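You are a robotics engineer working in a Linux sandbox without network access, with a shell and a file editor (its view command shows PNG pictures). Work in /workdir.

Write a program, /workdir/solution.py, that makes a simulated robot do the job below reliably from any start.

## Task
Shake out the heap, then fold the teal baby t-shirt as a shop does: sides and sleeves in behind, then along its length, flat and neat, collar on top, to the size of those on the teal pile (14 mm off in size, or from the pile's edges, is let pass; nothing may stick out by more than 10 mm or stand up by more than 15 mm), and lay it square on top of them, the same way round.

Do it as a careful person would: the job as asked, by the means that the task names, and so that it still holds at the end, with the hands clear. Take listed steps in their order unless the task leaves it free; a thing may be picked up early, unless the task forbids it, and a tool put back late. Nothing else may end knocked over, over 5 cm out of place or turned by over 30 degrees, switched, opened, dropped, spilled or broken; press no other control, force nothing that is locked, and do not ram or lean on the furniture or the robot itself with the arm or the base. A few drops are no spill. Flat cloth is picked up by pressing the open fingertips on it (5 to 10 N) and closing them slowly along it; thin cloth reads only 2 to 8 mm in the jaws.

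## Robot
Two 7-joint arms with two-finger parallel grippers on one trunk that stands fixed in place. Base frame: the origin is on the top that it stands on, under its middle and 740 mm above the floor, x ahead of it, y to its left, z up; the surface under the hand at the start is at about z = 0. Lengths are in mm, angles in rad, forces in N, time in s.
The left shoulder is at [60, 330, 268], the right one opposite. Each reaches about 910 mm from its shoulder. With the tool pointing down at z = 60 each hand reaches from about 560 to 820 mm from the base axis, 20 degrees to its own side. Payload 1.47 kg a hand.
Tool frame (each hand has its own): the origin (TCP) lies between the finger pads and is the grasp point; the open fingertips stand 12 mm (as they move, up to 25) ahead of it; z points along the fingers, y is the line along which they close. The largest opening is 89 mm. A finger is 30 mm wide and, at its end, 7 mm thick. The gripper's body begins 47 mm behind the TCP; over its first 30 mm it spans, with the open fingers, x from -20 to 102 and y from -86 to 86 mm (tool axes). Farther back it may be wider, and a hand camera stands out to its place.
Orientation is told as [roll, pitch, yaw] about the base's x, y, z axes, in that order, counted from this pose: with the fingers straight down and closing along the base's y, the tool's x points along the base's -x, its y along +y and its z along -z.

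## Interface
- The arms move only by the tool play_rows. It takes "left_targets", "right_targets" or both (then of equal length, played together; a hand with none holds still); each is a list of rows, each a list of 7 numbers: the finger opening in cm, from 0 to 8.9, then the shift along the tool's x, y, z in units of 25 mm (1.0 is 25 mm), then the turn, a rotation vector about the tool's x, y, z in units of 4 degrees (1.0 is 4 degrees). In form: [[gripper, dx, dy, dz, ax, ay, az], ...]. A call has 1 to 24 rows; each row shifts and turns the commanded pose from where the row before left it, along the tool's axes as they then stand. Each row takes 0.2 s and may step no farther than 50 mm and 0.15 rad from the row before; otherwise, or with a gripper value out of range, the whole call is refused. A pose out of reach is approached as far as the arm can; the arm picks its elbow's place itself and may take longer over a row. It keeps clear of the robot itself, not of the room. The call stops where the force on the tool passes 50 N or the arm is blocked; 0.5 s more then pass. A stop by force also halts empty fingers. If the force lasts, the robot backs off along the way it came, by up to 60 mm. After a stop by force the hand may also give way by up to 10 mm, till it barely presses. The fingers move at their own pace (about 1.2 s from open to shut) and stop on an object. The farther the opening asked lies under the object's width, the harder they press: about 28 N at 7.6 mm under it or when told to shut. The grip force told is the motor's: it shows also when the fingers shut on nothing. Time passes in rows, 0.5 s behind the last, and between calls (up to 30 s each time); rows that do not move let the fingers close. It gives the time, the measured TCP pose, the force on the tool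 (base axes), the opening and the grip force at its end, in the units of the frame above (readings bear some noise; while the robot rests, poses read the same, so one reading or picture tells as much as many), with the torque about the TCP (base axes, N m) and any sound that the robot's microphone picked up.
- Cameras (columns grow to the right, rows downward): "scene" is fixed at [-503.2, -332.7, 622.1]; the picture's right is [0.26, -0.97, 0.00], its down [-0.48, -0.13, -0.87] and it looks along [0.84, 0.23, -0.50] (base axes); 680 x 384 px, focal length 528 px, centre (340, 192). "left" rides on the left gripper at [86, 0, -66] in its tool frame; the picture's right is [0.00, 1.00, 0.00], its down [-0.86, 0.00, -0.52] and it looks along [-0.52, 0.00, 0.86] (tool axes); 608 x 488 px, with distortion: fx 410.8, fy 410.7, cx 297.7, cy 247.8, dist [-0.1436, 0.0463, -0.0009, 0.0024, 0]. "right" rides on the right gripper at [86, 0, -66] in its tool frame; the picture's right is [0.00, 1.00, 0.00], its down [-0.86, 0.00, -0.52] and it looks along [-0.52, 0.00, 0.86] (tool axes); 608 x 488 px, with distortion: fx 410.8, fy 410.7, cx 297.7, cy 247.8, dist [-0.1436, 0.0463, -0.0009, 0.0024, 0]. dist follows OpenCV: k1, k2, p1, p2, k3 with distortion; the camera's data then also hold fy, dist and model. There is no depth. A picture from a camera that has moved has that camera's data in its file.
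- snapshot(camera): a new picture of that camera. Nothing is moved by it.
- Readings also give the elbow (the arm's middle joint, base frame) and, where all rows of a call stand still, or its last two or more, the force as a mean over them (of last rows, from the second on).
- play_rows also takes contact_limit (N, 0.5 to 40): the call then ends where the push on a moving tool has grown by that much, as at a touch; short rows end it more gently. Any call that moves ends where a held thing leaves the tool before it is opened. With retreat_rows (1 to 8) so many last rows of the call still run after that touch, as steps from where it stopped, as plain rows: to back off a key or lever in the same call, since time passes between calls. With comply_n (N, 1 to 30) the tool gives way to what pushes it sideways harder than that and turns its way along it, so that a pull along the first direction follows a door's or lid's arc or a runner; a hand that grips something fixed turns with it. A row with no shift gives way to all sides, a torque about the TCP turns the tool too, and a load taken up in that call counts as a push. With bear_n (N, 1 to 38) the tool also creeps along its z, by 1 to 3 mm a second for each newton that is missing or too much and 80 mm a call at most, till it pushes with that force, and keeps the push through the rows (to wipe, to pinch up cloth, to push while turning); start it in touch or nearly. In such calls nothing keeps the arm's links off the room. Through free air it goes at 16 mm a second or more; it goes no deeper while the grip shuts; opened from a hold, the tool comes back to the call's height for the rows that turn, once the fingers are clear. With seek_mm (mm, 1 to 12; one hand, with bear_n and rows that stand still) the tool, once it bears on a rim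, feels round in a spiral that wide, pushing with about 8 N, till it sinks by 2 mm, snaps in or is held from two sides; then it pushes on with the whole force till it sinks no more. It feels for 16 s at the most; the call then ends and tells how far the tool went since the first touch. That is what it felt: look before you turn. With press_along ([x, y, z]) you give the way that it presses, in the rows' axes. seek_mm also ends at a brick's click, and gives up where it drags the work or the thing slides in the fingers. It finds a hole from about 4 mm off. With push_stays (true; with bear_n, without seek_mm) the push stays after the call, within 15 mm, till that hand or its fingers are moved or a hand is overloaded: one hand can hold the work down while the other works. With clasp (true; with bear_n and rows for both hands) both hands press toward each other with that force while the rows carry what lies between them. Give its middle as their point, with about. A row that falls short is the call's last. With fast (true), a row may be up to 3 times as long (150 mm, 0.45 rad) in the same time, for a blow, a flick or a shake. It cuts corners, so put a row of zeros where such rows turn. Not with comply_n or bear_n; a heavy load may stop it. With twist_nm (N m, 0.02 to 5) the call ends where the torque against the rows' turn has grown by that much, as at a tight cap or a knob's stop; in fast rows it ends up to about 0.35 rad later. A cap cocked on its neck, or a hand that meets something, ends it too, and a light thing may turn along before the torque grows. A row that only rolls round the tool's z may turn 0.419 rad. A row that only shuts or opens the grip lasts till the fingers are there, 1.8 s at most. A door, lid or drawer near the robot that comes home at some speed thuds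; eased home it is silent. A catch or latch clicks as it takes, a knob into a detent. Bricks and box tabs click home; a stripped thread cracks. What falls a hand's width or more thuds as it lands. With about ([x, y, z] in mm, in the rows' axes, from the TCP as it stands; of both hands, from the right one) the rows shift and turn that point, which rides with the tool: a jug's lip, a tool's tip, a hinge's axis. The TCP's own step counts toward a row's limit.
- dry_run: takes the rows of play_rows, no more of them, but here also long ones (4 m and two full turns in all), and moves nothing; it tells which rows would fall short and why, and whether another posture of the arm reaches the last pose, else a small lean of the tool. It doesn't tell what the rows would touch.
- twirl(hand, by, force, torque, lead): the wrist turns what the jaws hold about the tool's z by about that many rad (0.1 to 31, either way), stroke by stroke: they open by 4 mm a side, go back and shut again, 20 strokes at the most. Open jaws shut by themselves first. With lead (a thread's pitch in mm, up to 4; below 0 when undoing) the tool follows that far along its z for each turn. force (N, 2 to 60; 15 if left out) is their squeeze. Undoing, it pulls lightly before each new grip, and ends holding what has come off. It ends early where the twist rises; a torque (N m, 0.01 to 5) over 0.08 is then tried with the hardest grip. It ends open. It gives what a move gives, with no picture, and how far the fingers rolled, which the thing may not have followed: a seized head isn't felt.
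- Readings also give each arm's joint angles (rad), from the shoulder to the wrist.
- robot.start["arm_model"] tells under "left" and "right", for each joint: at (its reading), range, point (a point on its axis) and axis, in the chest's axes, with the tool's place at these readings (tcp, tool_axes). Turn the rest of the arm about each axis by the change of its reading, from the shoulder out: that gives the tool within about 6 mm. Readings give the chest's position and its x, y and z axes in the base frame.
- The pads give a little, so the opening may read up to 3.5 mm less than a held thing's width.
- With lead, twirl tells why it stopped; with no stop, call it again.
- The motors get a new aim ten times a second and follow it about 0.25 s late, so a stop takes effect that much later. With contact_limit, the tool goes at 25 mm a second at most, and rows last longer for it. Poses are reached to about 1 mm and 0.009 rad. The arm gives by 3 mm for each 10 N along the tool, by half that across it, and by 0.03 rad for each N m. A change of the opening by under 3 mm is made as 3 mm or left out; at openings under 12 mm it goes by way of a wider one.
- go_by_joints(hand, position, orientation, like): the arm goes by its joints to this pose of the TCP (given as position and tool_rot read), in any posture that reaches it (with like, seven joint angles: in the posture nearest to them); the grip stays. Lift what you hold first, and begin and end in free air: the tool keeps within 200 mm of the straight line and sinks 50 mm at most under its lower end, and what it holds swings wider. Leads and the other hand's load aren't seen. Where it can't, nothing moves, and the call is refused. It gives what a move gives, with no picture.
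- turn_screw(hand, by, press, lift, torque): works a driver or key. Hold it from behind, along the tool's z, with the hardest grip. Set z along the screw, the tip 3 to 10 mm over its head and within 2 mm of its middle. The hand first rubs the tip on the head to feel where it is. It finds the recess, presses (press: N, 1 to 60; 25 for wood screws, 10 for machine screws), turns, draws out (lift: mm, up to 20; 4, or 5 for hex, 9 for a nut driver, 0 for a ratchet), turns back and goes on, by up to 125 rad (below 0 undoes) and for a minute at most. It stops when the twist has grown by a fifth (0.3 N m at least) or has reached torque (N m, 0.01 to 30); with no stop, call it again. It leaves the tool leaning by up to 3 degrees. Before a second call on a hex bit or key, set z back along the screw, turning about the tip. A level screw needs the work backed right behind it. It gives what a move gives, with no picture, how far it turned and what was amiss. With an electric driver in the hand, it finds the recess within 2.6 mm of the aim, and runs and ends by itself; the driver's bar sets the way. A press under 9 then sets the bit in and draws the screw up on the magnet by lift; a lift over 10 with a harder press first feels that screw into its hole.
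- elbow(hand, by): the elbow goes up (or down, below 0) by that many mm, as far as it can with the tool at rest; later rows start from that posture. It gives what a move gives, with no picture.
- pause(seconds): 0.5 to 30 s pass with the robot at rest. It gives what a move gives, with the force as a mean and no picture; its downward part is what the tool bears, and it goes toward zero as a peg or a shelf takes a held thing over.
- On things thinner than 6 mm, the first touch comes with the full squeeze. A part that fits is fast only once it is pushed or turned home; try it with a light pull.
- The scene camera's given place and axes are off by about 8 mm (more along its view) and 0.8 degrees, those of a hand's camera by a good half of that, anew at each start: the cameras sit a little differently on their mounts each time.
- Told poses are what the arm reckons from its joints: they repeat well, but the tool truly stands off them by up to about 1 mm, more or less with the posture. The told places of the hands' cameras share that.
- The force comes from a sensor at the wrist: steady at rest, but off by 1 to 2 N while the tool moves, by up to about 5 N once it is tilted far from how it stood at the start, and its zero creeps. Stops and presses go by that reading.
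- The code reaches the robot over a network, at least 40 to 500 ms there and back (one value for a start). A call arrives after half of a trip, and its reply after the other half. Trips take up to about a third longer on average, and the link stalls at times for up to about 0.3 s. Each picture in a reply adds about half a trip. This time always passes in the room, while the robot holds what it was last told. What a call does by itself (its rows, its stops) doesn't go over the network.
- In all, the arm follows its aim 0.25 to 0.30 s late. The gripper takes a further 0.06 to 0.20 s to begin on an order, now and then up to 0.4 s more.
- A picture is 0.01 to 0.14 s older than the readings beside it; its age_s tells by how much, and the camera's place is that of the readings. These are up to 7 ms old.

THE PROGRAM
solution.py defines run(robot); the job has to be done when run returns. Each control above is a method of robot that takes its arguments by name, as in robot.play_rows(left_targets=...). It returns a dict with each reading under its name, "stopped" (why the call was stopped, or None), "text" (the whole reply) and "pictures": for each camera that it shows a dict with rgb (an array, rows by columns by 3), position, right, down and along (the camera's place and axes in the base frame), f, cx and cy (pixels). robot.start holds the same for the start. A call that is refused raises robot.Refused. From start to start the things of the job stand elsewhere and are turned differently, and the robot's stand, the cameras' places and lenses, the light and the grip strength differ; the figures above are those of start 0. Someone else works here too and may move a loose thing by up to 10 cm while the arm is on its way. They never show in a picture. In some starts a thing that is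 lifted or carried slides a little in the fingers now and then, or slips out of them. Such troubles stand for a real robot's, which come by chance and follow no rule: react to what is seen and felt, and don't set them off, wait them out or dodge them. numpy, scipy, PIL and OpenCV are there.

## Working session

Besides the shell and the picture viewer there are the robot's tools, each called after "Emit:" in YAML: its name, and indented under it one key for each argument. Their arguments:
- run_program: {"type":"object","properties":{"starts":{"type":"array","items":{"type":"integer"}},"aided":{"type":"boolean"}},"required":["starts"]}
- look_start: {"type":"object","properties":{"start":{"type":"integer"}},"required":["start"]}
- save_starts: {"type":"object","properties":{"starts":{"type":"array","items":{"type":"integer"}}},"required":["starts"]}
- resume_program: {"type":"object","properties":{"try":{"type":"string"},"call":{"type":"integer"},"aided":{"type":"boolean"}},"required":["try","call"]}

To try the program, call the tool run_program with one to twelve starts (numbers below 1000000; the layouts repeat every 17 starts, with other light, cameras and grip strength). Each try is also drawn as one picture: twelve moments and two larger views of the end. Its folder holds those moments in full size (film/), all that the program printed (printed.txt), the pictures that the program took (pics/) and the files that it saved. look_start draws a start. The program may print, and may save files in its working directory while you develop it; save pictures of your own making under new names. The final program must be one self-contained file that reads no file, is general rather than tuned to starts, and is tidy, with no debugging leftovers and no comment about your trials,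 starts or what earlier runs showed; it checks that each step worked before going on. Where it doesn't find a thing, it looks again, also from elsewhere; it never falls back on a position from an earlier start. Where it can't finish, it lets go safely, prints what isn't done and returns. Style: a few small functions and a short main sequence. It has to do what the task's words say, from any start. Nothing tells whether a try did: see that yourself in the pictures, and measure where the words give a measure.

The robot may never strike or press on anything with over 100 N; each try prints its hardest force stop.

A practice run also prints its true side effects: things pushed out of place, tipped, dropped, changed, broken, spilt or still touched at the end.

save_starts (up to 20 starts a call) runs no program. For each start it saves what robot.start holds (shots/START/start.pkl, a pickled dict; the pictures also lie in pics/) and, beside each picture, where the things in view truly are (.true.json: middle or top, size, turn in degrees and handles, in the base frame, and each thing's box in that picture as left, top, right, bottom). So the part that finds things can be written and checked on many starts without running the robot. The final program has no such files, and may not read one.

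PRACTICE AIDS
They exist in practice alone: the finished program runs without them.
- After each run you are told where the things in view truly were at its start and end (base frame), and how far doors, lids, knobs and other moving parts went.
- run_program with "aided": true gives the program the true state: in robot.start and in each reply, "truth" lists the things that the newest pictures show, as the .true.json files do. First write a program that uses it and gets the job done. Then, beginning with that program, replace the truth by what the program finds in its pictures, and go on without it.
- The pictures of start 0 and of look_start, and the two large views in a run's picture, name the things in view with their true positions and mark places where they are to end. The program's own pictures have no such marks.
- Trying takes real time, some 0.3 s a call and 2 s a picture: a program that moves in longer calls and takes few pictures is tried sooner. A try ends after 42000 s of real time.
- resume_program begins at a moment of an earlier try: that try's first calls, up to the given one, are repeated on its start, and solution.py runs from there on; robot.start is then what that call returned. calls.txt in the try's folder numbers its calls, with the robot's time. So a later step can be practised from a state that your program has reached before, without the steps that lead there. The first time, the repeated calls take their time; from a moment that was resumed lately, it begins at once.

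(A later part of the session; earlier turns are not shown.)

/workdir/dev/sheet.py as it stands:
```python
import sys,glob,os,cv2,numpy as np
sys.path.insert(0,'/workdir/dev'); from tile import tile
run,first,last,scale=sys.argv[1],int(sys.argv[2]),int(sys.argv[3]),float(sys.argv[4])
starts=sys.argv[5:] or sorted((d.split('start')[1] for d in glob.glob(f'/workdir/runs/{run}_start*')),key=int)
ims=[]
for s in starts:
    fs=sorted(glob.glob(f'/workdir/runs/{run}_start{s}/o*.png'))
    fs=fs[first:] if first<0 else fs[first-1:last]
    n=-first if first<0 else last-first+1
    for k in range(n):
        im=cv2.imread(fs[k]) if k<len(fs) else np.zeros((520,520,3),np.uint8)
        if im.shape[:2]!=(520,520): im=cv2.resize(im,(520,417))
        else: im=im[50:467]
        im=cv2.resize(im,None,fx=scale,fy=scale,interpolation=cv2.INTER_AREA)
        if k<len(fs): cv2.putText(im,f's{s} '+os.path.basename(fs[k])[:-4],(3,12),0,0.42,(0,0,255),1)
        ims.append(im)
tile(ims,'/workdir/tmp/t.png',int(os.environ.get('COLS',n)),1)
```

Emit:
run_program:
  starts: [0,1,3,4,5,6,7,8,9,12,14,16]
  aided: true

```text
start 0: the program ran to its end; ended at 294 s after 112 calls; force stops 0; side effects: none; picture: runs/026_start0/film.png
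truly, at the start (base frame, mm): teal baby t-shirt middle [133.0, -106.0, 32.0], its own corners (two of the hem, then the upper outer ends) [[86.0, -141.0, 2.0], [119.0, -129.0, 2.0], [216.0, -157.0, 5.0], [98.0, -33.0, 6.0]], the middle of its top edge [217.0, -61.0, 8.0], 23% lying open; box leaflet middle [537.0, 180.0, 133.0], turned -90.0 degrees; purple washcloth middle [469.0, -359.0, 28.0], its own corners [[479.0, -351.0, 11.0], [563.0, -323.0, 19.0], [568.0, -302.0, 27.0], [359.0, -298.0, 27.0]], 25% lying open; small wicker basket middle [463.0, -350.0, 35.0], turned -90.0 degrees; folded baby t-shirt middle [245.0, -573.0, 30.0], turned -99.0 degrees; filler leaflet middle [537.0, -670.0, 133.0], turned -90.0 degrees; folded baby t-shirt middle [253.0, -578.0, 10.0], turned -101.0 degrees
truly, at the end (base frame, mm): teal baby t-shirt middle [258.0, 1.0, 5.0], its own corners (two of the hem, then the upper outer ends) [[405.0, 120.0, 15.0], [425.0, -104.0, 17.0], [195.0, -113.0, 1.0], [157.0, 115.0, 16.0]], the middle of its top edge [100.0, -4.0, 2.0], 89% lying open; box leaflet middle [537.0, 180.0, 133.0], turned -90.0 degrees; small wicker basket middle [463.0, -350.0, 35.0], turned -90.0 degrees; purple washcloth middle [469.0, -359.0, 28.0], its own corners [[479.0, -351.0, 11.0], [563.0, -323.0, 19.0], [568.0, -302.0, 27.0], [359.0, -298.0, 27.0]], 25% lying open
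SETBACK the shirt would not spread out flat
t 294.0 real 3464

start 1: the program ran to its end; ended at 295 s after 109 calls; force stops 0; side effects: none; picture: runs/026_start1/film.png
truly, at the start (base frame, mm): teal baby t-shirt middle [133.0, -106.0, 32.0], its own corners (two of the hem, then the upper outer ends) [[86.0, -141.0, 2.0], [119.0, -129.0, 2.0], [216.0, -157.0, 5.0], [98.0, -33.0, 6.0]], the middle of its top edge [217.0, -61.0, 8.0], 23% lying open; purple washcloth middle [469.0, -359.0, 28.0], its own corners [[479.0, -351.0, 11.0], [563.0, -323.0, 19.0], [568.0, -302.0, 27.0], [359.0, -298.0, 27.0]], 25% lying open; small wicker basket middle [463.0, -350.0, 35.0], turned -90.0 degrees; box leaflet middle [537.0, 180.0, 133.0], turned -90.0 degrees; filler leaflet middle [537.0, -670.0, 133.0], turned -90.0 degrees; folded baby t-shirt middle [184.0, -528.0, 30.0], turned -63.0 degrees; folded baby t-shirt middle [189.0, -517.0, 10.0], turned -66.0 degrees
truly, at the end (base frame, mm): teal baby t-shirt middle [246.0, 5.0, 4.0], its own corners (two of the hem, then the upper outer ends) [[85.0, -112.0, 20.0], [76.0, 115.0, 13.0], [327.0, 209.0, 6.0], [326.0, -140.0, 1.0]], the middle of its top edge [403.0, 9.0, 2.0], 98% lying open; folded baby t-shirt middle [189.0, -517.0, 10.0], turned -66.0 degrees; folded baby t-shirt middle [184.0, -528.0, 30.0], turned -63.0 degrees; box leaflet middle [537.0, 180.0, 133.0], turned -90.0 degrees
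SETBACK the shirt would not spread out flat
t 294.9 real 3407

start 3: the program ran to its end; ended at 283 s after 106 calls; force stops 0; side effects: none; picture: runs/026_start3/film.png
truly, at the start (base frame, mm): teal baby t-shirt middle [133.0, -106.0, 32.0], its own corners (two of the hem, then the upper outer ends) [[86.0, -142.0, 2.0], [119.0, -129.0, 2.0], [216.0, -157.0, 5.0], [98.0, -33.0, 6.0]], the middle of its top edge [217.0, -61.0, 8.0], 23% lying open; purple washcloth middle [469.0, -359.0, 28.0], its own corners [[479.0, -351.0, 11.0], [563.0, -323.0, 19.0], [568.0, -302.0, 27.0], [359.0, -298.0, 27.0]], 25% lying open; small wicker basket middle [463.0, -350.0, 35.0], turned -90.0 degrees; filler leaflet middle [537.0, -670.0, 133.0], turned -90.0 degrees; box leaflet middle [537.0, 180.0, 133.0], turned -90.0 degrees; folded baby t-shirt middle [178.0, -530.0, 30.0], turned -107.0 degrees; folded baby t-shirt middle [186.0, -537.0, 10.0], turned -109.0 degrees
truly, at the end (base frame, mm): teal baby t-shirt middle [267.0, 10.0, 6.0], its own corners (two of the hem, then the upper outer ends) [[415.0, -121.0, 18.0], [436.0, 109.0, 16.0], [206.0, 204.0, 5.0], [200.0, -124.0, 1.0]], the middle of its top edge [111.0, 21.0, 2.0], 88% lying open; box leaflet middle [537.0, 180.0, 133.0], turned -90.0 degrees; small wicker basket middle [463.0, -350.0, 35.0], turned -90.0 degrees; purple washcloth middle [469.0, -359.0, 28.0], its own corners [[479.0, -351.0, 11.0], [563.0, -323.0, 19.0], [568.0, -302.0, 27.0], [359.0, -298.0, 27.0]], 25% lying open
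SETBACK the shirt would not spread out flat
t 283.1 real 3530

start 4: the program ran to its end; ended at 260 s after 110 calls; force stops 0; side effects: none; picture: runs/026_start4/film.png
truly, at the start (base frame, mm): teal baby t-shirt middle [133.0, -106.0, 32.0], its own corners (two of the hem, then the upper outer ends) [[86.0, -141.0, 2.0], [119.0, -129.0, 2.0], [216.0, -157.0, 5.0], [98.0, -33.0, 6.0]], the middle of its top edge [217.0, -61.0, 8.0], 23% lying open; box leaflet middle [537.0, 180.0, 133.0], turned -90.0 degrees; filler leaflet middle [537.0, -670.0, 133.0], turned -90.0 degrees; folded baby t-shirt middle [218.0, -594.0, 30.0], turned -111.0 degrees; folded baby t-shirt middle [226.0, -598.0, 10.0], turned -113.0 degrees; purple washcloth middle [469.0, -359.0, 28.0], its own corners [[479.0, -351.0, 11.0], [563.0, -323.0, 19.0], [568.0, -302.0, 27.0], [359.0, -298.0, 27.0]], 25% lying open; small wicker basket middle [463.0, -350.0, 35.0], turned -90.0 degrees
truly, at the end (base frame, mm): teal baby t-shirt middle [245.0, 12.0, 5.0], its own corners (two of the hem, then the upper outer ends) [[410.0, -118.0, 12.0], [421.0, 116.0, 13.0], [185.0, 152.0, 1.0], [135.0, -100.0, 18.0]], the middle of its top edge [92.0, 17.0, 2.0], 91% lying open; box leaflet middle [537.0, 180.0, 133.0], turned -90.0 degrees; small wicker basket middle [463.0, -350.0, 35.0], turned -90.0 degrees; purple washcloth middle [469.0, -359.0, 28.0], its own corners [[479.0, -351.0, 11.0], [563.0, -323.0, 19.0], [568.0, -302.0, 27.0], [359.0, -298.0, 27.0]], 25% lying open
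SETBACK the shirt would not spread out flat
t 260.4 real 3557

start 5: the program ran to its end; ended at 273 s after 106 calls; force stops 0; side effects: none; picture: runs/026_start5/film.png
truly, at the start (base frame, mm): teal baby t-shirt middle [133.0, -106.0, 32.0], its own corners (two of the hem, then the upper outer ends) [[86.0, -141.0, 2.0], [119.0, -129.0, 2.0], [216.0, -157.0, 5.0], [98.0, -33.0, 6.0]], the middle of its top edge [217.0, -61.0, 8.0], 23% lying open; filler leaflet middle [537.0, -670.0, 133.0], turned -90.0 degrees; folded baby t-shirt middle [179.0, -545.0, 30.0], turned -118.0 degrees; purple washcloth middle [469.0, -359.0, 28.0], its own corners [[479.0, -351.0, 11.0], [563.0, -323.0, 19.0], [568.0, -302.0, 27.0], [359.0, -298.0, 27.0]], 25% lying open; small wicker basket middle [463.0, -350.0, 35.0], turned -90.0 degrees; folded baby t-shirt middle [187.0, -547.0, 10.0], turned -120.0 degrees; box leaflet middle [537.0, 180.0, 133.0], turned -90.0 degrees
truly, at the end (base frame, mm): teal baby t-shirt middle [264.0, 34.0, 14.0], its own corners (two of the hem, then the upper outer ends) [[185.0, -10.0, 11.0], [382.0, -89.0, 6.0], [216.0, -84.0, 7.0], [247.0, 186.0, 35.0]], the middle of its top edge [193.0, 48.0, 2.0], 41% lying open; box leaflet middle [537.0, 180.0, 133.0], turned -90.0 degrees; folded baby t-shirt middle [179.0, -545.0, 30.0], turned -118.0 degrees; folded baby t-shirt middle [187.0, -547.0, 10.0], turned -120.0 degrees; purple washcloth middle [469.0, -359.0, 28.0], its own corners [[479.0, -351.0, 11.0], [563.0, -323.0, 19.0], [568.0, -302.0, 27.0], [359.0, -298.0, 27.0]], 25% lying open; small wicker basket middle [463.0, -350.0, 35.0], turned -90.0 degrees; filler leaflet middle [537.0, -670.0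, 133.0], turned -90.0 degrees
SETBACK the shirt would not spread out flat
t 273.3 real 3345

start 6: the program ran to its end; ended at 169 s after 72 calls; force stops 1, the hardest at 84 N; side effects: none; picture: runs/026_start6/film.png
truly, at the start (base frame, mm): teal baby t-shirt middle [133.0, -106.0, 32.0], its own corners (two of the hem, then the upper outer ends) [[86.0, -142.0, 2.0], [119.0, -129.0, 2.0], [216.0, -157.0, 5.0], [98.0, -33.0, 6.0]], the middle of its top edge [217.0, -61.0, 8.0], 23% lying open; folded baby t-shirt middle [202.0, -480.0, 30.0], turned -96.0 degrees; purple washcloth middle [469.0, -359.0, 28.0], its own corners [[479.0, -351.0, 11.0], [563.0, -323.0, 19.0], [568.0, -302.0, 27.0], [359.0, -298.0, 27.0]], 25% lying open; small wicker basket middle [463.0, -350.0, 35.0], turned -90.0 degrees; folded baby t-shirt middle [210.0, -483.0, 10.0], turned -99.0 degrees; box leaflet middle [537.0, 180.0, 133.0], turned -90.0 degrees; filler leaflet middle [537.0, -670.0, 133.0], turned -90.0 degrees
truly, at the end (base frame, mm): teal baby t-shirt middle [250.0, 7.0, 5.0], its own corners (two of the hem, then the upper outer ends) [[84.0, -124.0, 5.0], [77.0, 125.0, 8.0], [312.0, 189.0, 2.0], [309.0, -167.0, 9.0]], the middle of its top edge [409.0, 10.0, 2.0], 93% lying open; box leaflet middle [537.0, 180.0, 133.0], turned -90.0 degrees; small wicker basket middle [463.0, -350.0, 35.0], turned -90.0 degrees; purple washcloth middle [469.0, -359.0, 28.0], its own corners [[479.0, -351.0, 11.0], [563.0, -323.0, 19.0], [568.0, -302.0, 27.0], [359.0, -298.0, 27.0]], 25% lying open
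SETBACK stopped in row 9 (left hand): the force on the tool passed its limit at 84 N (the readings are from after the stop); the commanded pose is now the measured one
t 168.6 real 2170

start 7: the program ran to its end; ended at 175 s after 82 calls; force stops 0; side effects: none; picture: runs/026_start7/film.png
truly, at the start (base frame, mm): teal baby t-shirt middle [133.0, -106.0, 32.0], its own corners (two of the hem, then the upper outer ends) [[86.0, -141.0, 2.0], [119.0, -129.0, 2.0], [216.0, -157.0, 5.0], [98.0, -33.0, 6.0]], the middle of its top edge [217.0, -61.0, 8.0], 23% lying open; filler leaflet middle [537.0, -670.0, 133.0], turned -90.0 degrees; purple washcloth middle [469.0, -359.0, 28.0], its own corners [[479.0, -351.0, 11.0], [563.0, -323.0, 19.0], [568.0, -302.0, 27.0], [359.0, -298.0, 27.0]], 25% lying open; small wicker basket middle [463.0, -350.0, 35.0], turned -90.0 degrees; box leaflet middle [537.0, 180.0, 133.0], turned -90.0 degrees; folded baby t-shirt middle [167.0, -495.0, 30.0], turned -109.0 degrees; folded baby t-shirt middle [175.0, -500.0, 10.0], turned -112.0 degrees
truly, at the end (base frame, mm): teal baby t-shirt middle [294.0, 8.0, 6.0], its own corners (two of the hem, then the upper outer ends) [[133.0, -126.0, 3.0], [132.0, 129.0, 4.0], [376.0, 166.0, 21.0], [373.0, -186.0, 8.0]], the middle of its top edge [305.0, 22.0, 9.0], 73% lying open; purple washcloth middle [469.0, -359.0, 28.0], its own corners [[479.0, -351.0, 11.0], [563.0, -323.0, 19.0], [568.0, -302.0, 27.0], [359.0, -298.0, 27.0]], 25% lying open; small wicker basket middle [463.0, -350.0, 35.0], turned -90.0 degrees; folded baby t-shirt middle [167.0, -495.0, 30.0], turned -109.0 degrees; folded baby t-shirt middle [175.0, -500.0, 10.0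], turned -112.0 degrees; filler leaflet middle [537.0, -670.0, 133.0], turned -90.0 degrees
SETBACK the left hand fell short by 270 mm
t 175.4 real 2207

start 8: the program ran to its end; ended at 302 s after 114 calls; force stops 0; side effects: none; picture: runs/026_start8/film.png
truly, at the start (base frame, mm): teal baby t-shirt middle [133.0, -106.0, 32.0], its own corners (two of the hem, then the upper outer ends) [[86.0, -142.0, 2.0], [119.0, -129.0, 2.0], [216.0, -157.0, 5.0], [98.0, -33.0, 6.0]], the middle of its top edge [217.0, -61.0, 8.0], 23% lying open; box leaflet middle [537.0, 180.0, 133.0], turned -90.0 degrees; purple washcloth middle [469.0, -359.0, 28.0], its own corners [[479.0, -351.0, 11.0], [563.0, -323.0, 19.0], [568.0, -302.0, 27.0], [359.0, -298.0, 27.0]], 25% lying open; small wicker basket middle [463.0, -350.0, 35.0], turned -90.0 degrees; folded baby t-shirt middle [191.0, -510.0, 30.0], turned -64.0 degrees; filler leaflet middle [537.0, -670.0, 133.0], turned -90.0 degrees; folded baby t-shirt middle [196.0, -498.0, 10.0], turned -67.0 degrees
truly, at the end (base frame, mm): teal baby t-shirt middle [242.0, -10.0, 6.0], its own corners (two of the hem, then the upper outer ends) [[404.0, 113.0, 8.0], [421.0, -117.0, 2.0], [201.0, -173.0, 3.0], [131.0, 95.0, 15.0]], the middle of its top edge [85.0, -27.0, 7.0], 85% lying open; box leaflet middle [537.0, 180.0, 133.0], turned -90.0 degrees; small wicker basket middle [463.0, -350.0, 35.0], turned -90.0 degrees; purple washcloth middle [469.0, -359.0, 28.0], its own corners [[479.0, -351.0, 11.0], [563.0, -323.0, 19.0], [568.0, -302.0, 27.0], [359.0, -298.0, 27.0]], 25% lying open
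SETBACK the shirt would not spread out flat
t 302.0 real 3486

start 9: the program ran to its end; ended at 166 s after 72 calls; force stops 0; side effects: none; picture: runs/026_start9/film.png
truly, at the start (base frame, mm): teal baby t-shirt middle [133.0, -106.0, 32.0], its own corners (two of the hem, then the upper outer ends) [[86.0, -142.0, 2.0], [119.0, -129.0, 2.0], [216.0, -157.0, 5.0], [98.0, -33.0, 6.0]], the middle of its top edge [217.0, -61.0, 8.0], 23% lying open; box leaflet middle [537.0, 180.0, 133.0], turned -90.0 degrees; filler leaflet middle [537.0, -670.0, 133.0], turned -90.0 degrees; folded baby t-shirt middle [222.0, -595.0, 30.0], turned -64.0 degrees; purple washcloth middle [469.0, -359.0, 28.0], its own corners [[479.0, -351.0, 11.0], [563.0, -323.0, 19.0], [568.0, -302.0, 27.0], [359.0, -298.0, 27.0]], 25% lying open; small wicker basket middle [463.0, -350.0, 35.0], turned -90.0 degrees; folded baby t-shirt middle [227.0, -583.0, 10.0], turned -67.0 degrees
truly, at the end (base frame, mm): teal baby t-shirt middle [250.0, -2.0, 5.0], its own corners (two of the hem, then the upper outer ends) [[78.0, -125.0, 12.0], [79.0, 125.0, 8.0], [307.0, 178.0, 2.0], [328.0, -177.0, 9.0]], the middle of its top edge [407.0, -1.0, 3.0], 93% lying open; box leaflet middle [537.0, 180.0, 133.0], turned -90.0 degrees
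SETBACK the right hand fell short by 54 mm
t 166.1 real 1911

start 12: the program ran to its end; ended at 274 s after 113 calls; force stops 0; side effects: none; picture: runs/026_start12/film.png
truly, at the start (base frame, mm): teal baby t-shirt middle [133.0, -106.0, 32.0], its own corners (two of the hem, then the upper outer ends) [[86.0, -142.0, 2.0], [119.0, -129.0, 2.0], [216.0, -157.0, 5.0], [98.0, -33.0, 6.0]], the middle of its top edge [217.0, -61.0, 8.0], 23% lying open; box leaflet middle [537.0, 180.0, 133.0], turned -90.0 degrees; purple washcloth middle [469.0, -359.0, 28.0], its own corners [[479.0, -351.0, 11.0], [563.0, -323.0, 19.0], [568.0, -302.0, 27.0], [359.0, -298.0, 27.0]], 25% lying open; folded baby t-shirt middle [193.0, -559.0, 30.0], turned -98.0 degrees; filler leaflet middle [537.0, -670.0, 133.0], turned -90.0 degrees; small wicker basket middle [463.0, -350.0, 35.0], turned -90.0 degrees; folded baby t-shirt middle [201.0, -564.0, 10.0], turned -101.0 degrees
truly, at the end (base frame, mm): teal baby t-shirt middle [241.0, 27.0, 12.0], its own corners (two of the hem, then the upper outer ends) [[284.0, 193.0, 40.0], [300.0, 28.0, 23.0], [239.0, -99.0, 1.0], [257.0, -28.0, 30.0]], the middle of its top edge [248.0, -96.0, 26.0], 33% lying open; box leaflet middle [537.0, 180.0, 133.0], turned -90.0 degrees; folded baby t-shirt middle [193.0, -559.0, 30.0], turned -98.0 degrees; folded baby t-shirt middle [201.0, -564.0, 10.0], turned -101.0 degrees; purple washcloth middle [469.0, -359.0, 28.0], its own corners [[479.0, -351.0, 11.0], [563.0, -323.0, 19.0], [568.0, -302.0, 27.0], [359.0, -298.0, 27.0]], 25% lying open; small wicker basket middle [463.0, -350.0, 35.0], turned -90.0 degrees; filler leaflet middle [537.0, -670.0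, 133.0], turned -90.0 degrees
SETBACK the shirt would not spread out flat
t 273.6 real 3386

start 14: the program ran to its end; ended at 225 s after 98 calls; force stops 0; side effects: baby tee is still touched; picture: runs/026_start14/film.png
truly, at the start (base frame, mm): teal baby t-shirt middle [133.0, -106.0, 32.0], its own corners (two of the hem, then the upper outer ends) [[86.0, -142.0, 2.0], [119.0, -129.0, 2.0], [216.0, -157.0, 5.0], [98.0, -33.0, 6.0]], the middle of its top edge [217.0, -61.0, 8.0], 23% lying open; filler leaflet middle [537.0, -670.0, 133.0], turned -90.0 degrees; purple washcloth middle [469.0, -359.0, 28.0], its own corners [[479.0, -351.0, 11.0], [563.0, -323.0, 19.0], [568.0, -302.0, 27.0], [359.0, -298.0, 27.0]], 25% lying open; small wicker basket middle [463.0, -350.0, 35.0], turned -90.0 degrees; folded baby t-shirt middle [212.0, -564.0, 30.0], turned -92.0 degrees; folded baby t-shirt middle [220.0, -564.0, 10.0], turned -94.0 degrees; box leaflet middle [537.0, 180.0, 133.0], turned -90.0 degrees
truly, at the end (base frame, mm): teal baby t-shirt middle [236.0, 6.0, 9.0], its own corners (two of the hem, then the upper outer ends) [[75.0, -121.0, 13.0], [83.0, 87.0, 18.0], [294.0, 143.0, 44.0], [300.0, -162.0, 1.0]], the middle of its top edge [398.0, 21.0, 2.0], 81% lying open; box leaflet middle [537.0, 180.0, 133.0], turned -90.0 degrees
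SETBACK the left hand fell short by 81 mm
t 224.8 real 2707

start 16: the program ran to its end; ended at 314 s after 111 calls; force stops 0; side effects: none; picture: runs/026_start16/film.png
truly, at the start (base frame, mm): teal baby t-shirt middle [133.0, -106.0, 32.0], its own corners (two of the hem, then the upper outer ends) [[86.0, -142.0, 2.0], [119.0, -129.0, 2.0], [216.0, -157.0, 5.0], [98.0, -33.0, 6.0]], the middle of its top edge [217.0, -61.0, 8.0], 23% lying open; purple washcloth middle [469.0, -359.0, 28.0], its own corners [[479.0, -351.0, 11.0], [563.0, -323.0, 19.0], [568.0, -302.0, 27.0], [359.0, -298.0, 27.0]], 25% lying open; small wicker basket middle [463.0, -350.0, 35.0], turned -90.0 degrees; filler leaflet middle [537.0, -670.0, 133.0], turned -90.0 degrees; folded baby t-shirt middle [233.0, -581.0, 30.0], turned -53.0 degrees; folded baby t-shirt middle [235.0, -574.0, 10.0], turned -56.0 degrees; box leaflet middle [537.0, 180.0, 133.0], turned -90.0 degrees
truly, at the end (base frame, mm): teal baby t-shirt middle [301.0, -6.0, 6.0], its own corners (two of the hem, then the upper outer ends) [[134.0, 119.0, 7.0], [149.0, -140.0, 3.0], [389.0, -203.0, 8.0], [375.0, 199.0, 9.0]], the middle of its top edge [309.0, -9.0, 6.0], 74% lying open; box leaflet middle [537.0, 180.0, 133.0], turned -90.0 degrees; small wicker basket middle [463.0, -350.0, 35.0], turned -90.0 degrees; purple washcloth middle [469.0, -359.0, 28.0], its own corners [[479.0, -351.0, 11.0], [563.0, -323.0, 19.0], [568.0, -302.0, 27.0], [359.0, -298.0, 27.0]], 25% lying open; folded baby t-shirt middle [235.0, -574.0, 10.0], turned -56.0 degrees; folded baby t-shirt middle [233.0, -581.0, 30.0], turned -53.0 degrees
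SETBACK the shirt would not spread out flat
t 314.1 real 3726
```

```bash
cd /workdir
for s in 6 7 9 14; do echo == $s; grep -B3 -A1 "SETBACK" runs/026_start$s/log.txt | grep -v truth | sed 's/real=[0-9]* //' | cut -c1-900; done; for s in 0 1 3 4 5 6 7 8 9 12 14 16; do echo -n "s$s: "; grep "^find\|^WAY\|^sleeves" runs/026_start$s/log.txt | tail -n +3 | awk '/^find/{printf "%s m%d ", ($0~/ up /?"U":"d"), $NF} /^sleeves/{gsub(/[][.]/,""); printf "%d/%d ", $2,$3} /^WAY/{printf "%s | ", $2}'; echo; done
```

```text
== 6
sleeves [194. 189.]
FLAT
  assign least 15 {'left': [305.0, 185.0, 26.0, 181.0], 'right': [133.0, 127.0, 26.0, 181.0]}
  SETBACK stopped in row 9 (left hand): the force on the tool passed its limit at 84 N (the readings are from after the stop); the commanded pose is now the measured one | time_s: 168.6 left_position: [294.9, 147.8, 188.3] left_tool_rot: [0.002, 0.061, -3.129] left_ft_force: [-0.3, -0.3, 0.2] left_wrist_torque: [0.05, -0.04, 0.0] left_gripper_width: 33.6 left_finger_force: 0.0 left_joint angles: [0.958, -0.628, -0.257, 2.707, -0.225, 1.012, 0.874] left_elbow: [-4.8, 445.0, 535.2] right_position: [280.4, 21.8, 171.7] right_tool_rot: [0.014, -0.005, -3.13] right_ft_force: [-1.0, 0.9, -0.4] right_wrist_torque: [-0.1, -0.09, 0.0] right_gripper_width: 28.0 right_finger_force: 0.1 right_joint angles: [1.592, -0.119, -0.569, 2.32, -0.082, 0.941, 1.065] right_elbow: [88.0, -320.1, 564.0] left joints allow a turn about the tool's z of: [4.712, -3.142] right joints allow a turn about the tool's z 
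  mv t=168.6 l cmd[305, 185, 131, 181, 0, 28] got[295, 148, 188] yaw-179 w33.6 F[0, 0, 0] r cmd[133, 127, 131, 181, 0, 28] got[280, 22, 172] yaw-179 w28.0 F[-1, 1, 0] stopped in row 9 (left hand): the force on the tool passed its limit at 84 N (the readings are from after the stop); the commanded pose is now the measured one
== 7
sleeves [162. 211.]
  assign least 9 {'left': [141.0, 116.0, 26.0, 255.0], 'right': [141.0, -111.0, 26.0, 105.0]}
WAY hem
  SETBACK the left hand fell short by 280 mm | time_s: 173.4 left_position: [188.0, 16.7, 387.6] left_tool_rot: [0.002, 0.307, -2.967] left_ft_force: [0.1, 0.3, 0.0] left_wrist_torque: [-0.06, 0.01, 0.0] left_gripper_width: 78.8 left_finger_force: 0.1 left_joint angles: [0.988, -0.515, 0.295, 2.082, -0.161, 1.51, 1.431] left_elbow: [-8.0, 405.9, 548.0] left hand out of reach, approached as far as the arm can: row 1 (row 1: the arm would meet the other arm; short by 12.0 mm and 0.052 rad) right_position: [287.7, -394.9, 303.7] right_tool_rot: [0.0, -0.004, 2.922] right_ft_force: [0.0, -0.4, -0.2] right_wrist_torque: [0.07, -0.01, 0.01] right_gripper_width: 78.8 right_finger_force: 0.0 right_joint angles: [1.641, 1.237, -2.52, 2.438, 0.602, 1.824, -0.883] right_elbow: [72.2, -64.9, 403.9] left joints allow a turn about the tool's z of: [0.175, -0.698] right joints allow a turn about the to
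  mv t=173.4 l cmd[141, 116, 131, 255, 0, 30] got[188, 17, 388] yaw-170 w78.8 F[0, 0, 0] r cmd[141, -111, 131, 105, 0, 30] got[288, -395, 304] yaw167 w78.8 F[0, 0, 0] 
  SETBACK the left hand fell short by 270 mm | time_s: 175.4 left_position: [185.9, 19.5, 378.1] left_tool_rot: [-0.005, 0.295, -2.929] left_ft_force: [0.2, 0.2, -0.1] left_wrist_torque: [-0.03, 0.02, 0.02] left_gripper_width: 30.4 left_finger_force: 0.0 left_joint angles: [0.981, -0.517, 0.302, 2.101, -0.148, 1.508, 1.468] left_elbow: [-9.0, 405.0, 548.0] left hand out of reach, approached as far as the arm can: row 1 (row 1: the arm would meet the other arm; short by 13.0 mm and 0.052 rad) right_position: [294.1, -366.2, 289.7] right_tool_rot: [-0.001, 0.0, 2.829] right_ft_force: [0.4, -0.4, -0.3] right_wrist_torque: [0.07, 0.04, 0.0] right_gripper_width: 29.6 right_finger_force: 0.1 right_joint angles: [2.114, 1.063, -2.616, 2.515, 0.457, 1.62, -0.417] right_elbow: [-37.9, -116.2, 449.9] left joints allow a turn about the tool's z of: [4.887, -2.618] right joints allow a turn about th
  mv t=175.4 l cmd[141, 116, 131, 255, 0, 30] got[186, 20, 378] yaw-168 w30.4 F[0, 0, 0] r cmd[141, -111, 131, 105, 0, 30] got[294, -366, 290] yaw162 w29.6 F[0, 0, 0] 
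== 9
sleeves [192. 183.]
FLAT
  assign least -1 {'right': [297.0, 168.0, 26.0, 179.0], 'left': [119.0, 125.0, 27.0, -1.0]}
  SETBACK the right hand fell short by 56 mm | time_s: 165.0 left_position: [120.3, 124.9, 132.5] left_tool_rot: [0.002, 0.14, -0.014] left_ft_force: [0.1, 0.3, 0.2] left_wrist_torque: [-0.03, 0.01, 0.0] left_gripper_width: 27.9 left_finger_force: 0.1 left_joint angles: [1.934, -1.096, -0.826, 2.936, -0.616, 1.222, -1.431] left_elbow: [182.7, 545.0, 433.2] right_position: [332.4, 127.0, 143.0] right_tool_rot: [-0.004, 0.003, 3.126] right_ft_force: [0.1, 0.0, 0.0] right_wrist_torque: [0.03, 0.01, -0.01] right_gripper_width: 27.9 right_finger_force: 0.2 right_joint angles: [3.058, -1.054, -1.613, 1.841, -1.084, 1.4, 1.719] right_elbow: [318.9, -298.8, 411.0] right hand out of reach, approached as far as the arm can: row 11 (row 11: joint 1 at its end (1 is at the shoulder); short by 56.0 mm and 0.0 rad) left joints allow a turn about the tool's z of: [2.094, -6.109] right joints allow a tu
  mv t=165.0 l cmd[119, 125, 132, -1, 8, 28] got[120, 125, 132] yaw-1 w27.9 F[0, 0, 0] r cmd[297, 168, 131, 179, 0, 28] got[332, 127, 143] yaw179 w27.9 F[0, 0, 0] 
  SETBACK the right hand fell short by 54 mm | time_s: 166.1 left_position: [120.2, 125.0, 132.4] left_tool_rot: [0.004, 0.14, -0.014] left_ft_force: [0.3, 0.3, 0.1] left_wrist_torque: [-0.04, 0.04, 0.0] left_gripper_width: 27.9 left_finger_force: 0.0 left_joint angles: [1.934, -1.096, -0.826, 2.936, -0.616, 1.222, -1.431] left_elbow: [182.7, 545.0, 433.2] right_position: [330.2, 127.5, 142.4] right_tool_rot: [-0.004, 0.003, 3.126] right_ft_force: [0.2, 0.2, 0.3] right_wrist_torque: [0.0, 0.02, 0.01] right_gripper_width: 27.9 right_finger_force: 0.1 right_joint angles: [3.058, -1.077, -1.597, 1.843, -1.103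, 1.415, 1.733] right_elbow: [321.8, -299.2, 406.2] right hand out of reach, approached as far as the arm can: row 2 (row 2: joint 1 at its end (1 is at the shoulder); short by 4.0 mm and 0.0 rad) left joints allow a turn about the tool's z of: [2.094, -6.109] right joints allow a turn 
  mv t=166.1 l cmd[119, 125, 132, -1, 8, 28] got[120, 125, 132] yaw-1 w27.9 F[0, 0, 0] r cmd[297, 168, 131, 179, 0, 28] got[330, 128, 142] yaw179 w27.9 F[0, 0, 0] 
== 14
  mv t=215.9 l cmd[275, 161, 430, 181, 0, 28] got[275, 162, 430] yaw-179 w27.6 F[0, 0, 0] r cmd[122, 124, 280, 361, 0, 28] got[122, 124, 280] yaw1 w28.5 F[0, 0, 0] 
  mv t=217.3 l cmd[275, 161, 131, 181, 0, 28] got[275, 162, 132] yaw-178 w27.6 F[-1, 0, 0] r cmd[122, 124, 131, 361, 0, 28] got[122, 124, 130] yaw1 w28.5 F[0, 0, 0] 
  mv t=220.9 l cmd[276, 147, 25, 181, 0, 0] got[276, 147, 27] yaw-179 w3.9 F[0, 2, 6] r cmd[122, 110, 25, 361, 0, 0] got[123, 111, 28] yaw1 w2.7 F[0, 2, 6] 
  SETBACK the left hand fell short by 81 mm | time_s: 224.8 left_position: [275.9, 115.7, 71.5] left_tool_rot: [0.0, -0.004, -3.12] left_ft_force: [-0.3, 0.1, -0.1] left_wrist_torque: [-0.01, -0.05, 0.0] left_gripper_width: 3.9 left_finger_force: 10.6 left_joint angles: [2.105, -1.161, -1.389, 2.707, -1.229, 1.274, 1.677] left_elbow: [239.0, 532.1, 394.0] left hand out of reach, approached as far as the arm can: row 4 (row 4: the arm would meet the other arm; short by 21.0 mm and 0.0 rad) right_position: [121.7, 88.0, 48.9] right_tool_rot: [-0.004, 0.002, 0.023] right_ft_force: [0.2, 0.0, -0.1] right_wrist_torque: [-0.01, 0.01, 0.0] right_gripper_width: 2.7 right_finger_force: 5.1 right_joint angles: [0.024, 1.52, 1.63, 2.293, -1.489, 1.583, -0.843] right_elbow: [350.9, -269.8, 286.0] left joints allow a turn about the tool's z of: [4.712, -2.094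] right joints allow a turn about the tool
  mv t=224.8 l cmd[278, 43, 34, 181, 0, 0] got[276, 116, 72] yaw-179 w3.9 F[0, 0, 0] r cmd[123, 66, 31, 361, 0, 0] got[122, 88, 49] yaw1 w2.7 F[0, 0, 0] 
s0: 
s1: 
s3: 
s4: 
s5: 
s6: 
s7: 
s8: 
s9: 
s12: 
s14: 
s16: awk: cmd. line:1: error: invalid collating element: /[][.]/
awk: cmd. line:1: error: invalid collating element: /[][.]/
awk: cmd. line:1: error: invalid collating element: /[][.]/
awk: cmd. line:1: error: invalid collating element: /[][.]/
awk: cmd. line:1: error: invalid collating element: /[][.]/
awk: cmd. line:1: error: invalid collating element: /[][.]/
awk: cmd. line:1: error: invalid collating element: /[][.]/
awk: cmd. line:1: error: invalid collating element: /[][.]/
awk: cmd. line:1: error: invalid collating element: /[][.]/
awk: cmd. line:1: error: invalid collating element: /[][.]/
awk: cmd. line:1: error: invalid collating element: /[][.]/
awk: cmd. line:1: error: invalid collating element: /[][.]/
```

```bash
cd /workdir; python3 dev/sheet.py 026 4 10 0.42 0 1 3 4 5 8 12 16
```

```text
(no output)
```

View /workdir/tmp/t.png

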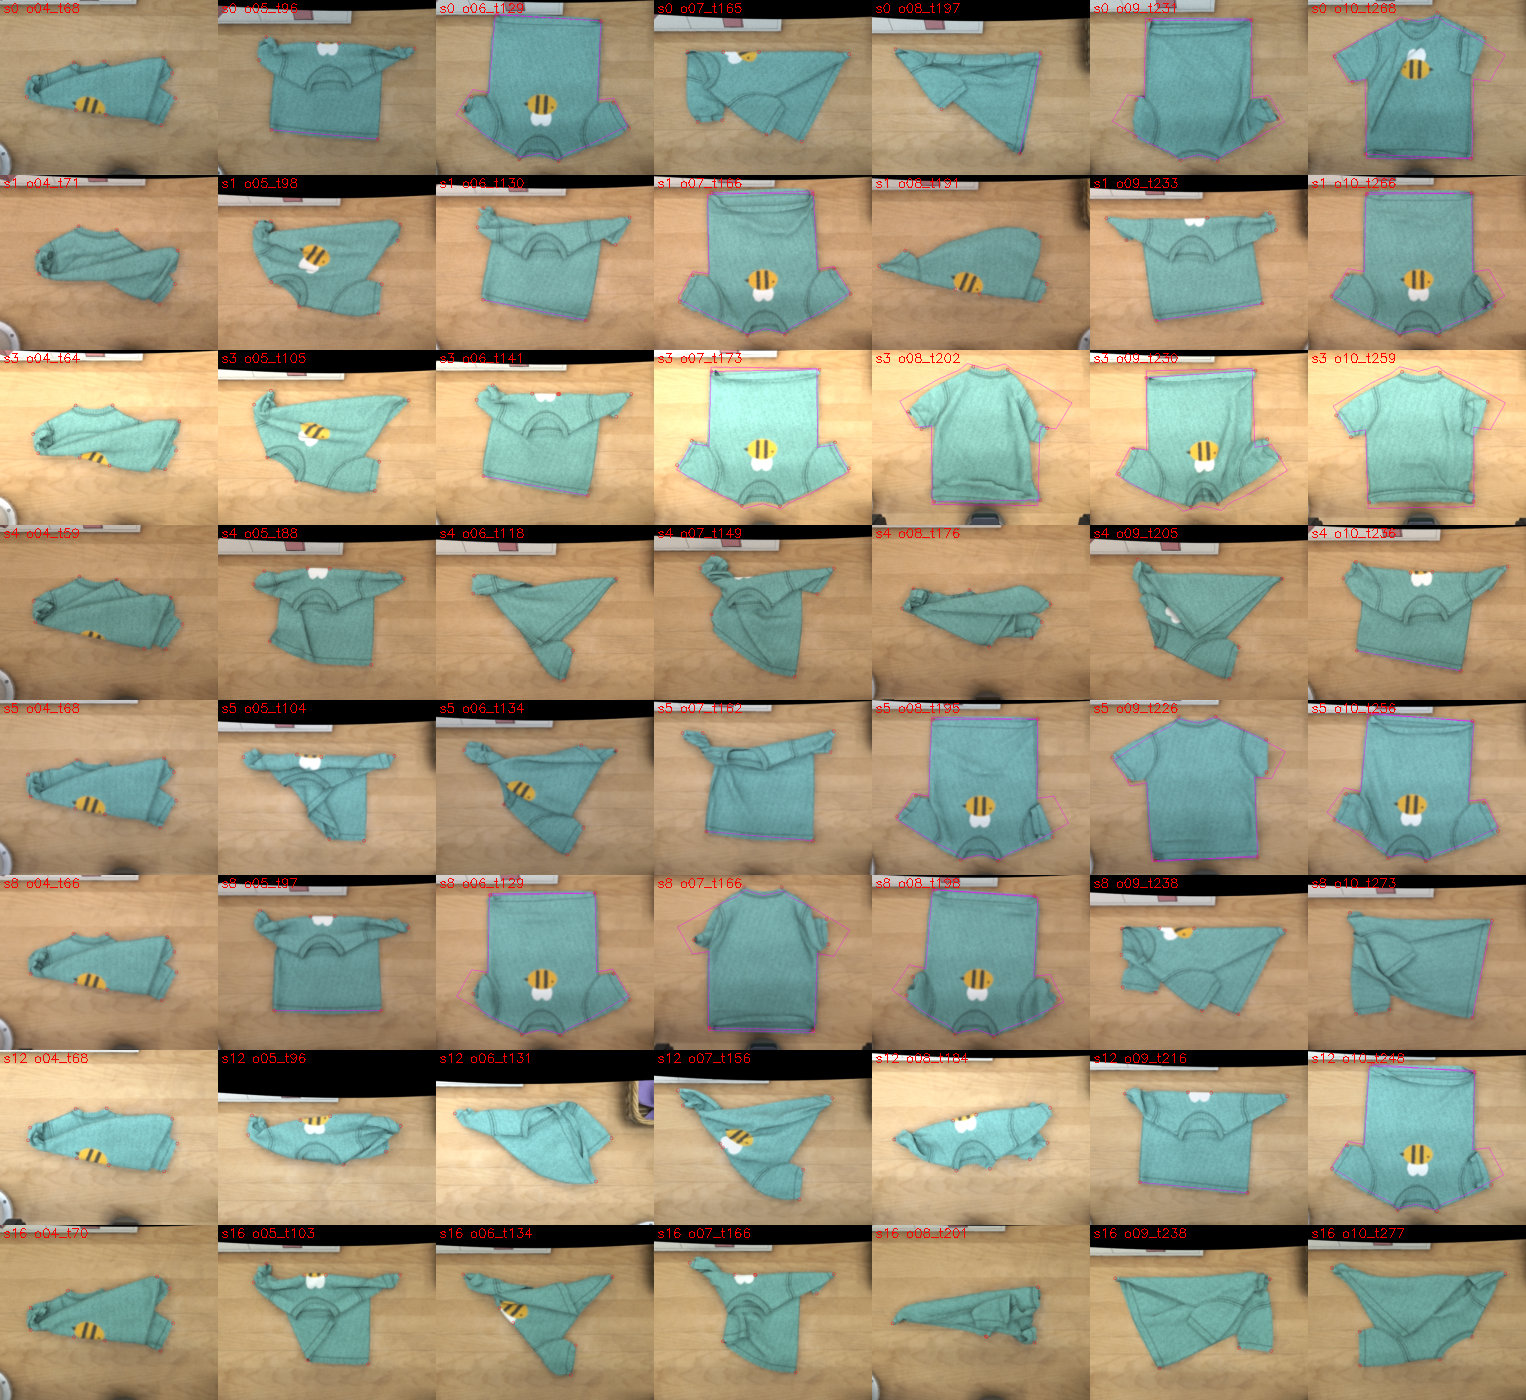

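```bash
cd /workdir; wc -l dev/p*.py dev/m4.py dev/dbg.py; ls; ls dev
```

```text
  205 dev/p1_motion.py
  281 dev/p2_vision.py
  186 dev/p3_cell.py
  100 dev/p4_unfold.py
   76 dev/p5_fold.py
   83 dev/p6_stack.py
   23 dev/m4.py
   80 dev/dbg.py
 1034 total
dev
pics
runs
shots
solution.py
start0
tmp
build.sh
data.py
dbg.py
e1.py
e10.py
e11.py
e12.py
e2.py
e3.py
e4.py
e5.py
e6.py
e7.py
e8.py
e9.py
ed.py
lib0.py
m1.py
m2.py
m3.py
m4.py
mk.sh
mock.py
names.py
old
p1_motion.py
p2_vision.py
p3_cell.py
p4_unfold.py
p5_fold.py
p6_stack.py
sheet.py
sheet.sh
showpk.py
smoke.sh
t_cal.py
t_col.py
t_cuff.py
t_flat.py
t_h.py
t_heap.py
t_heap2.py
t_hem.py
t_hem0.py
t_hem2.py
t_p4.py
t_pile.py
t_plan.py
t_rel.py
t_room.py
t_survey.py
tile.py
x0.py
x1.py
x2.py
x3.py
```

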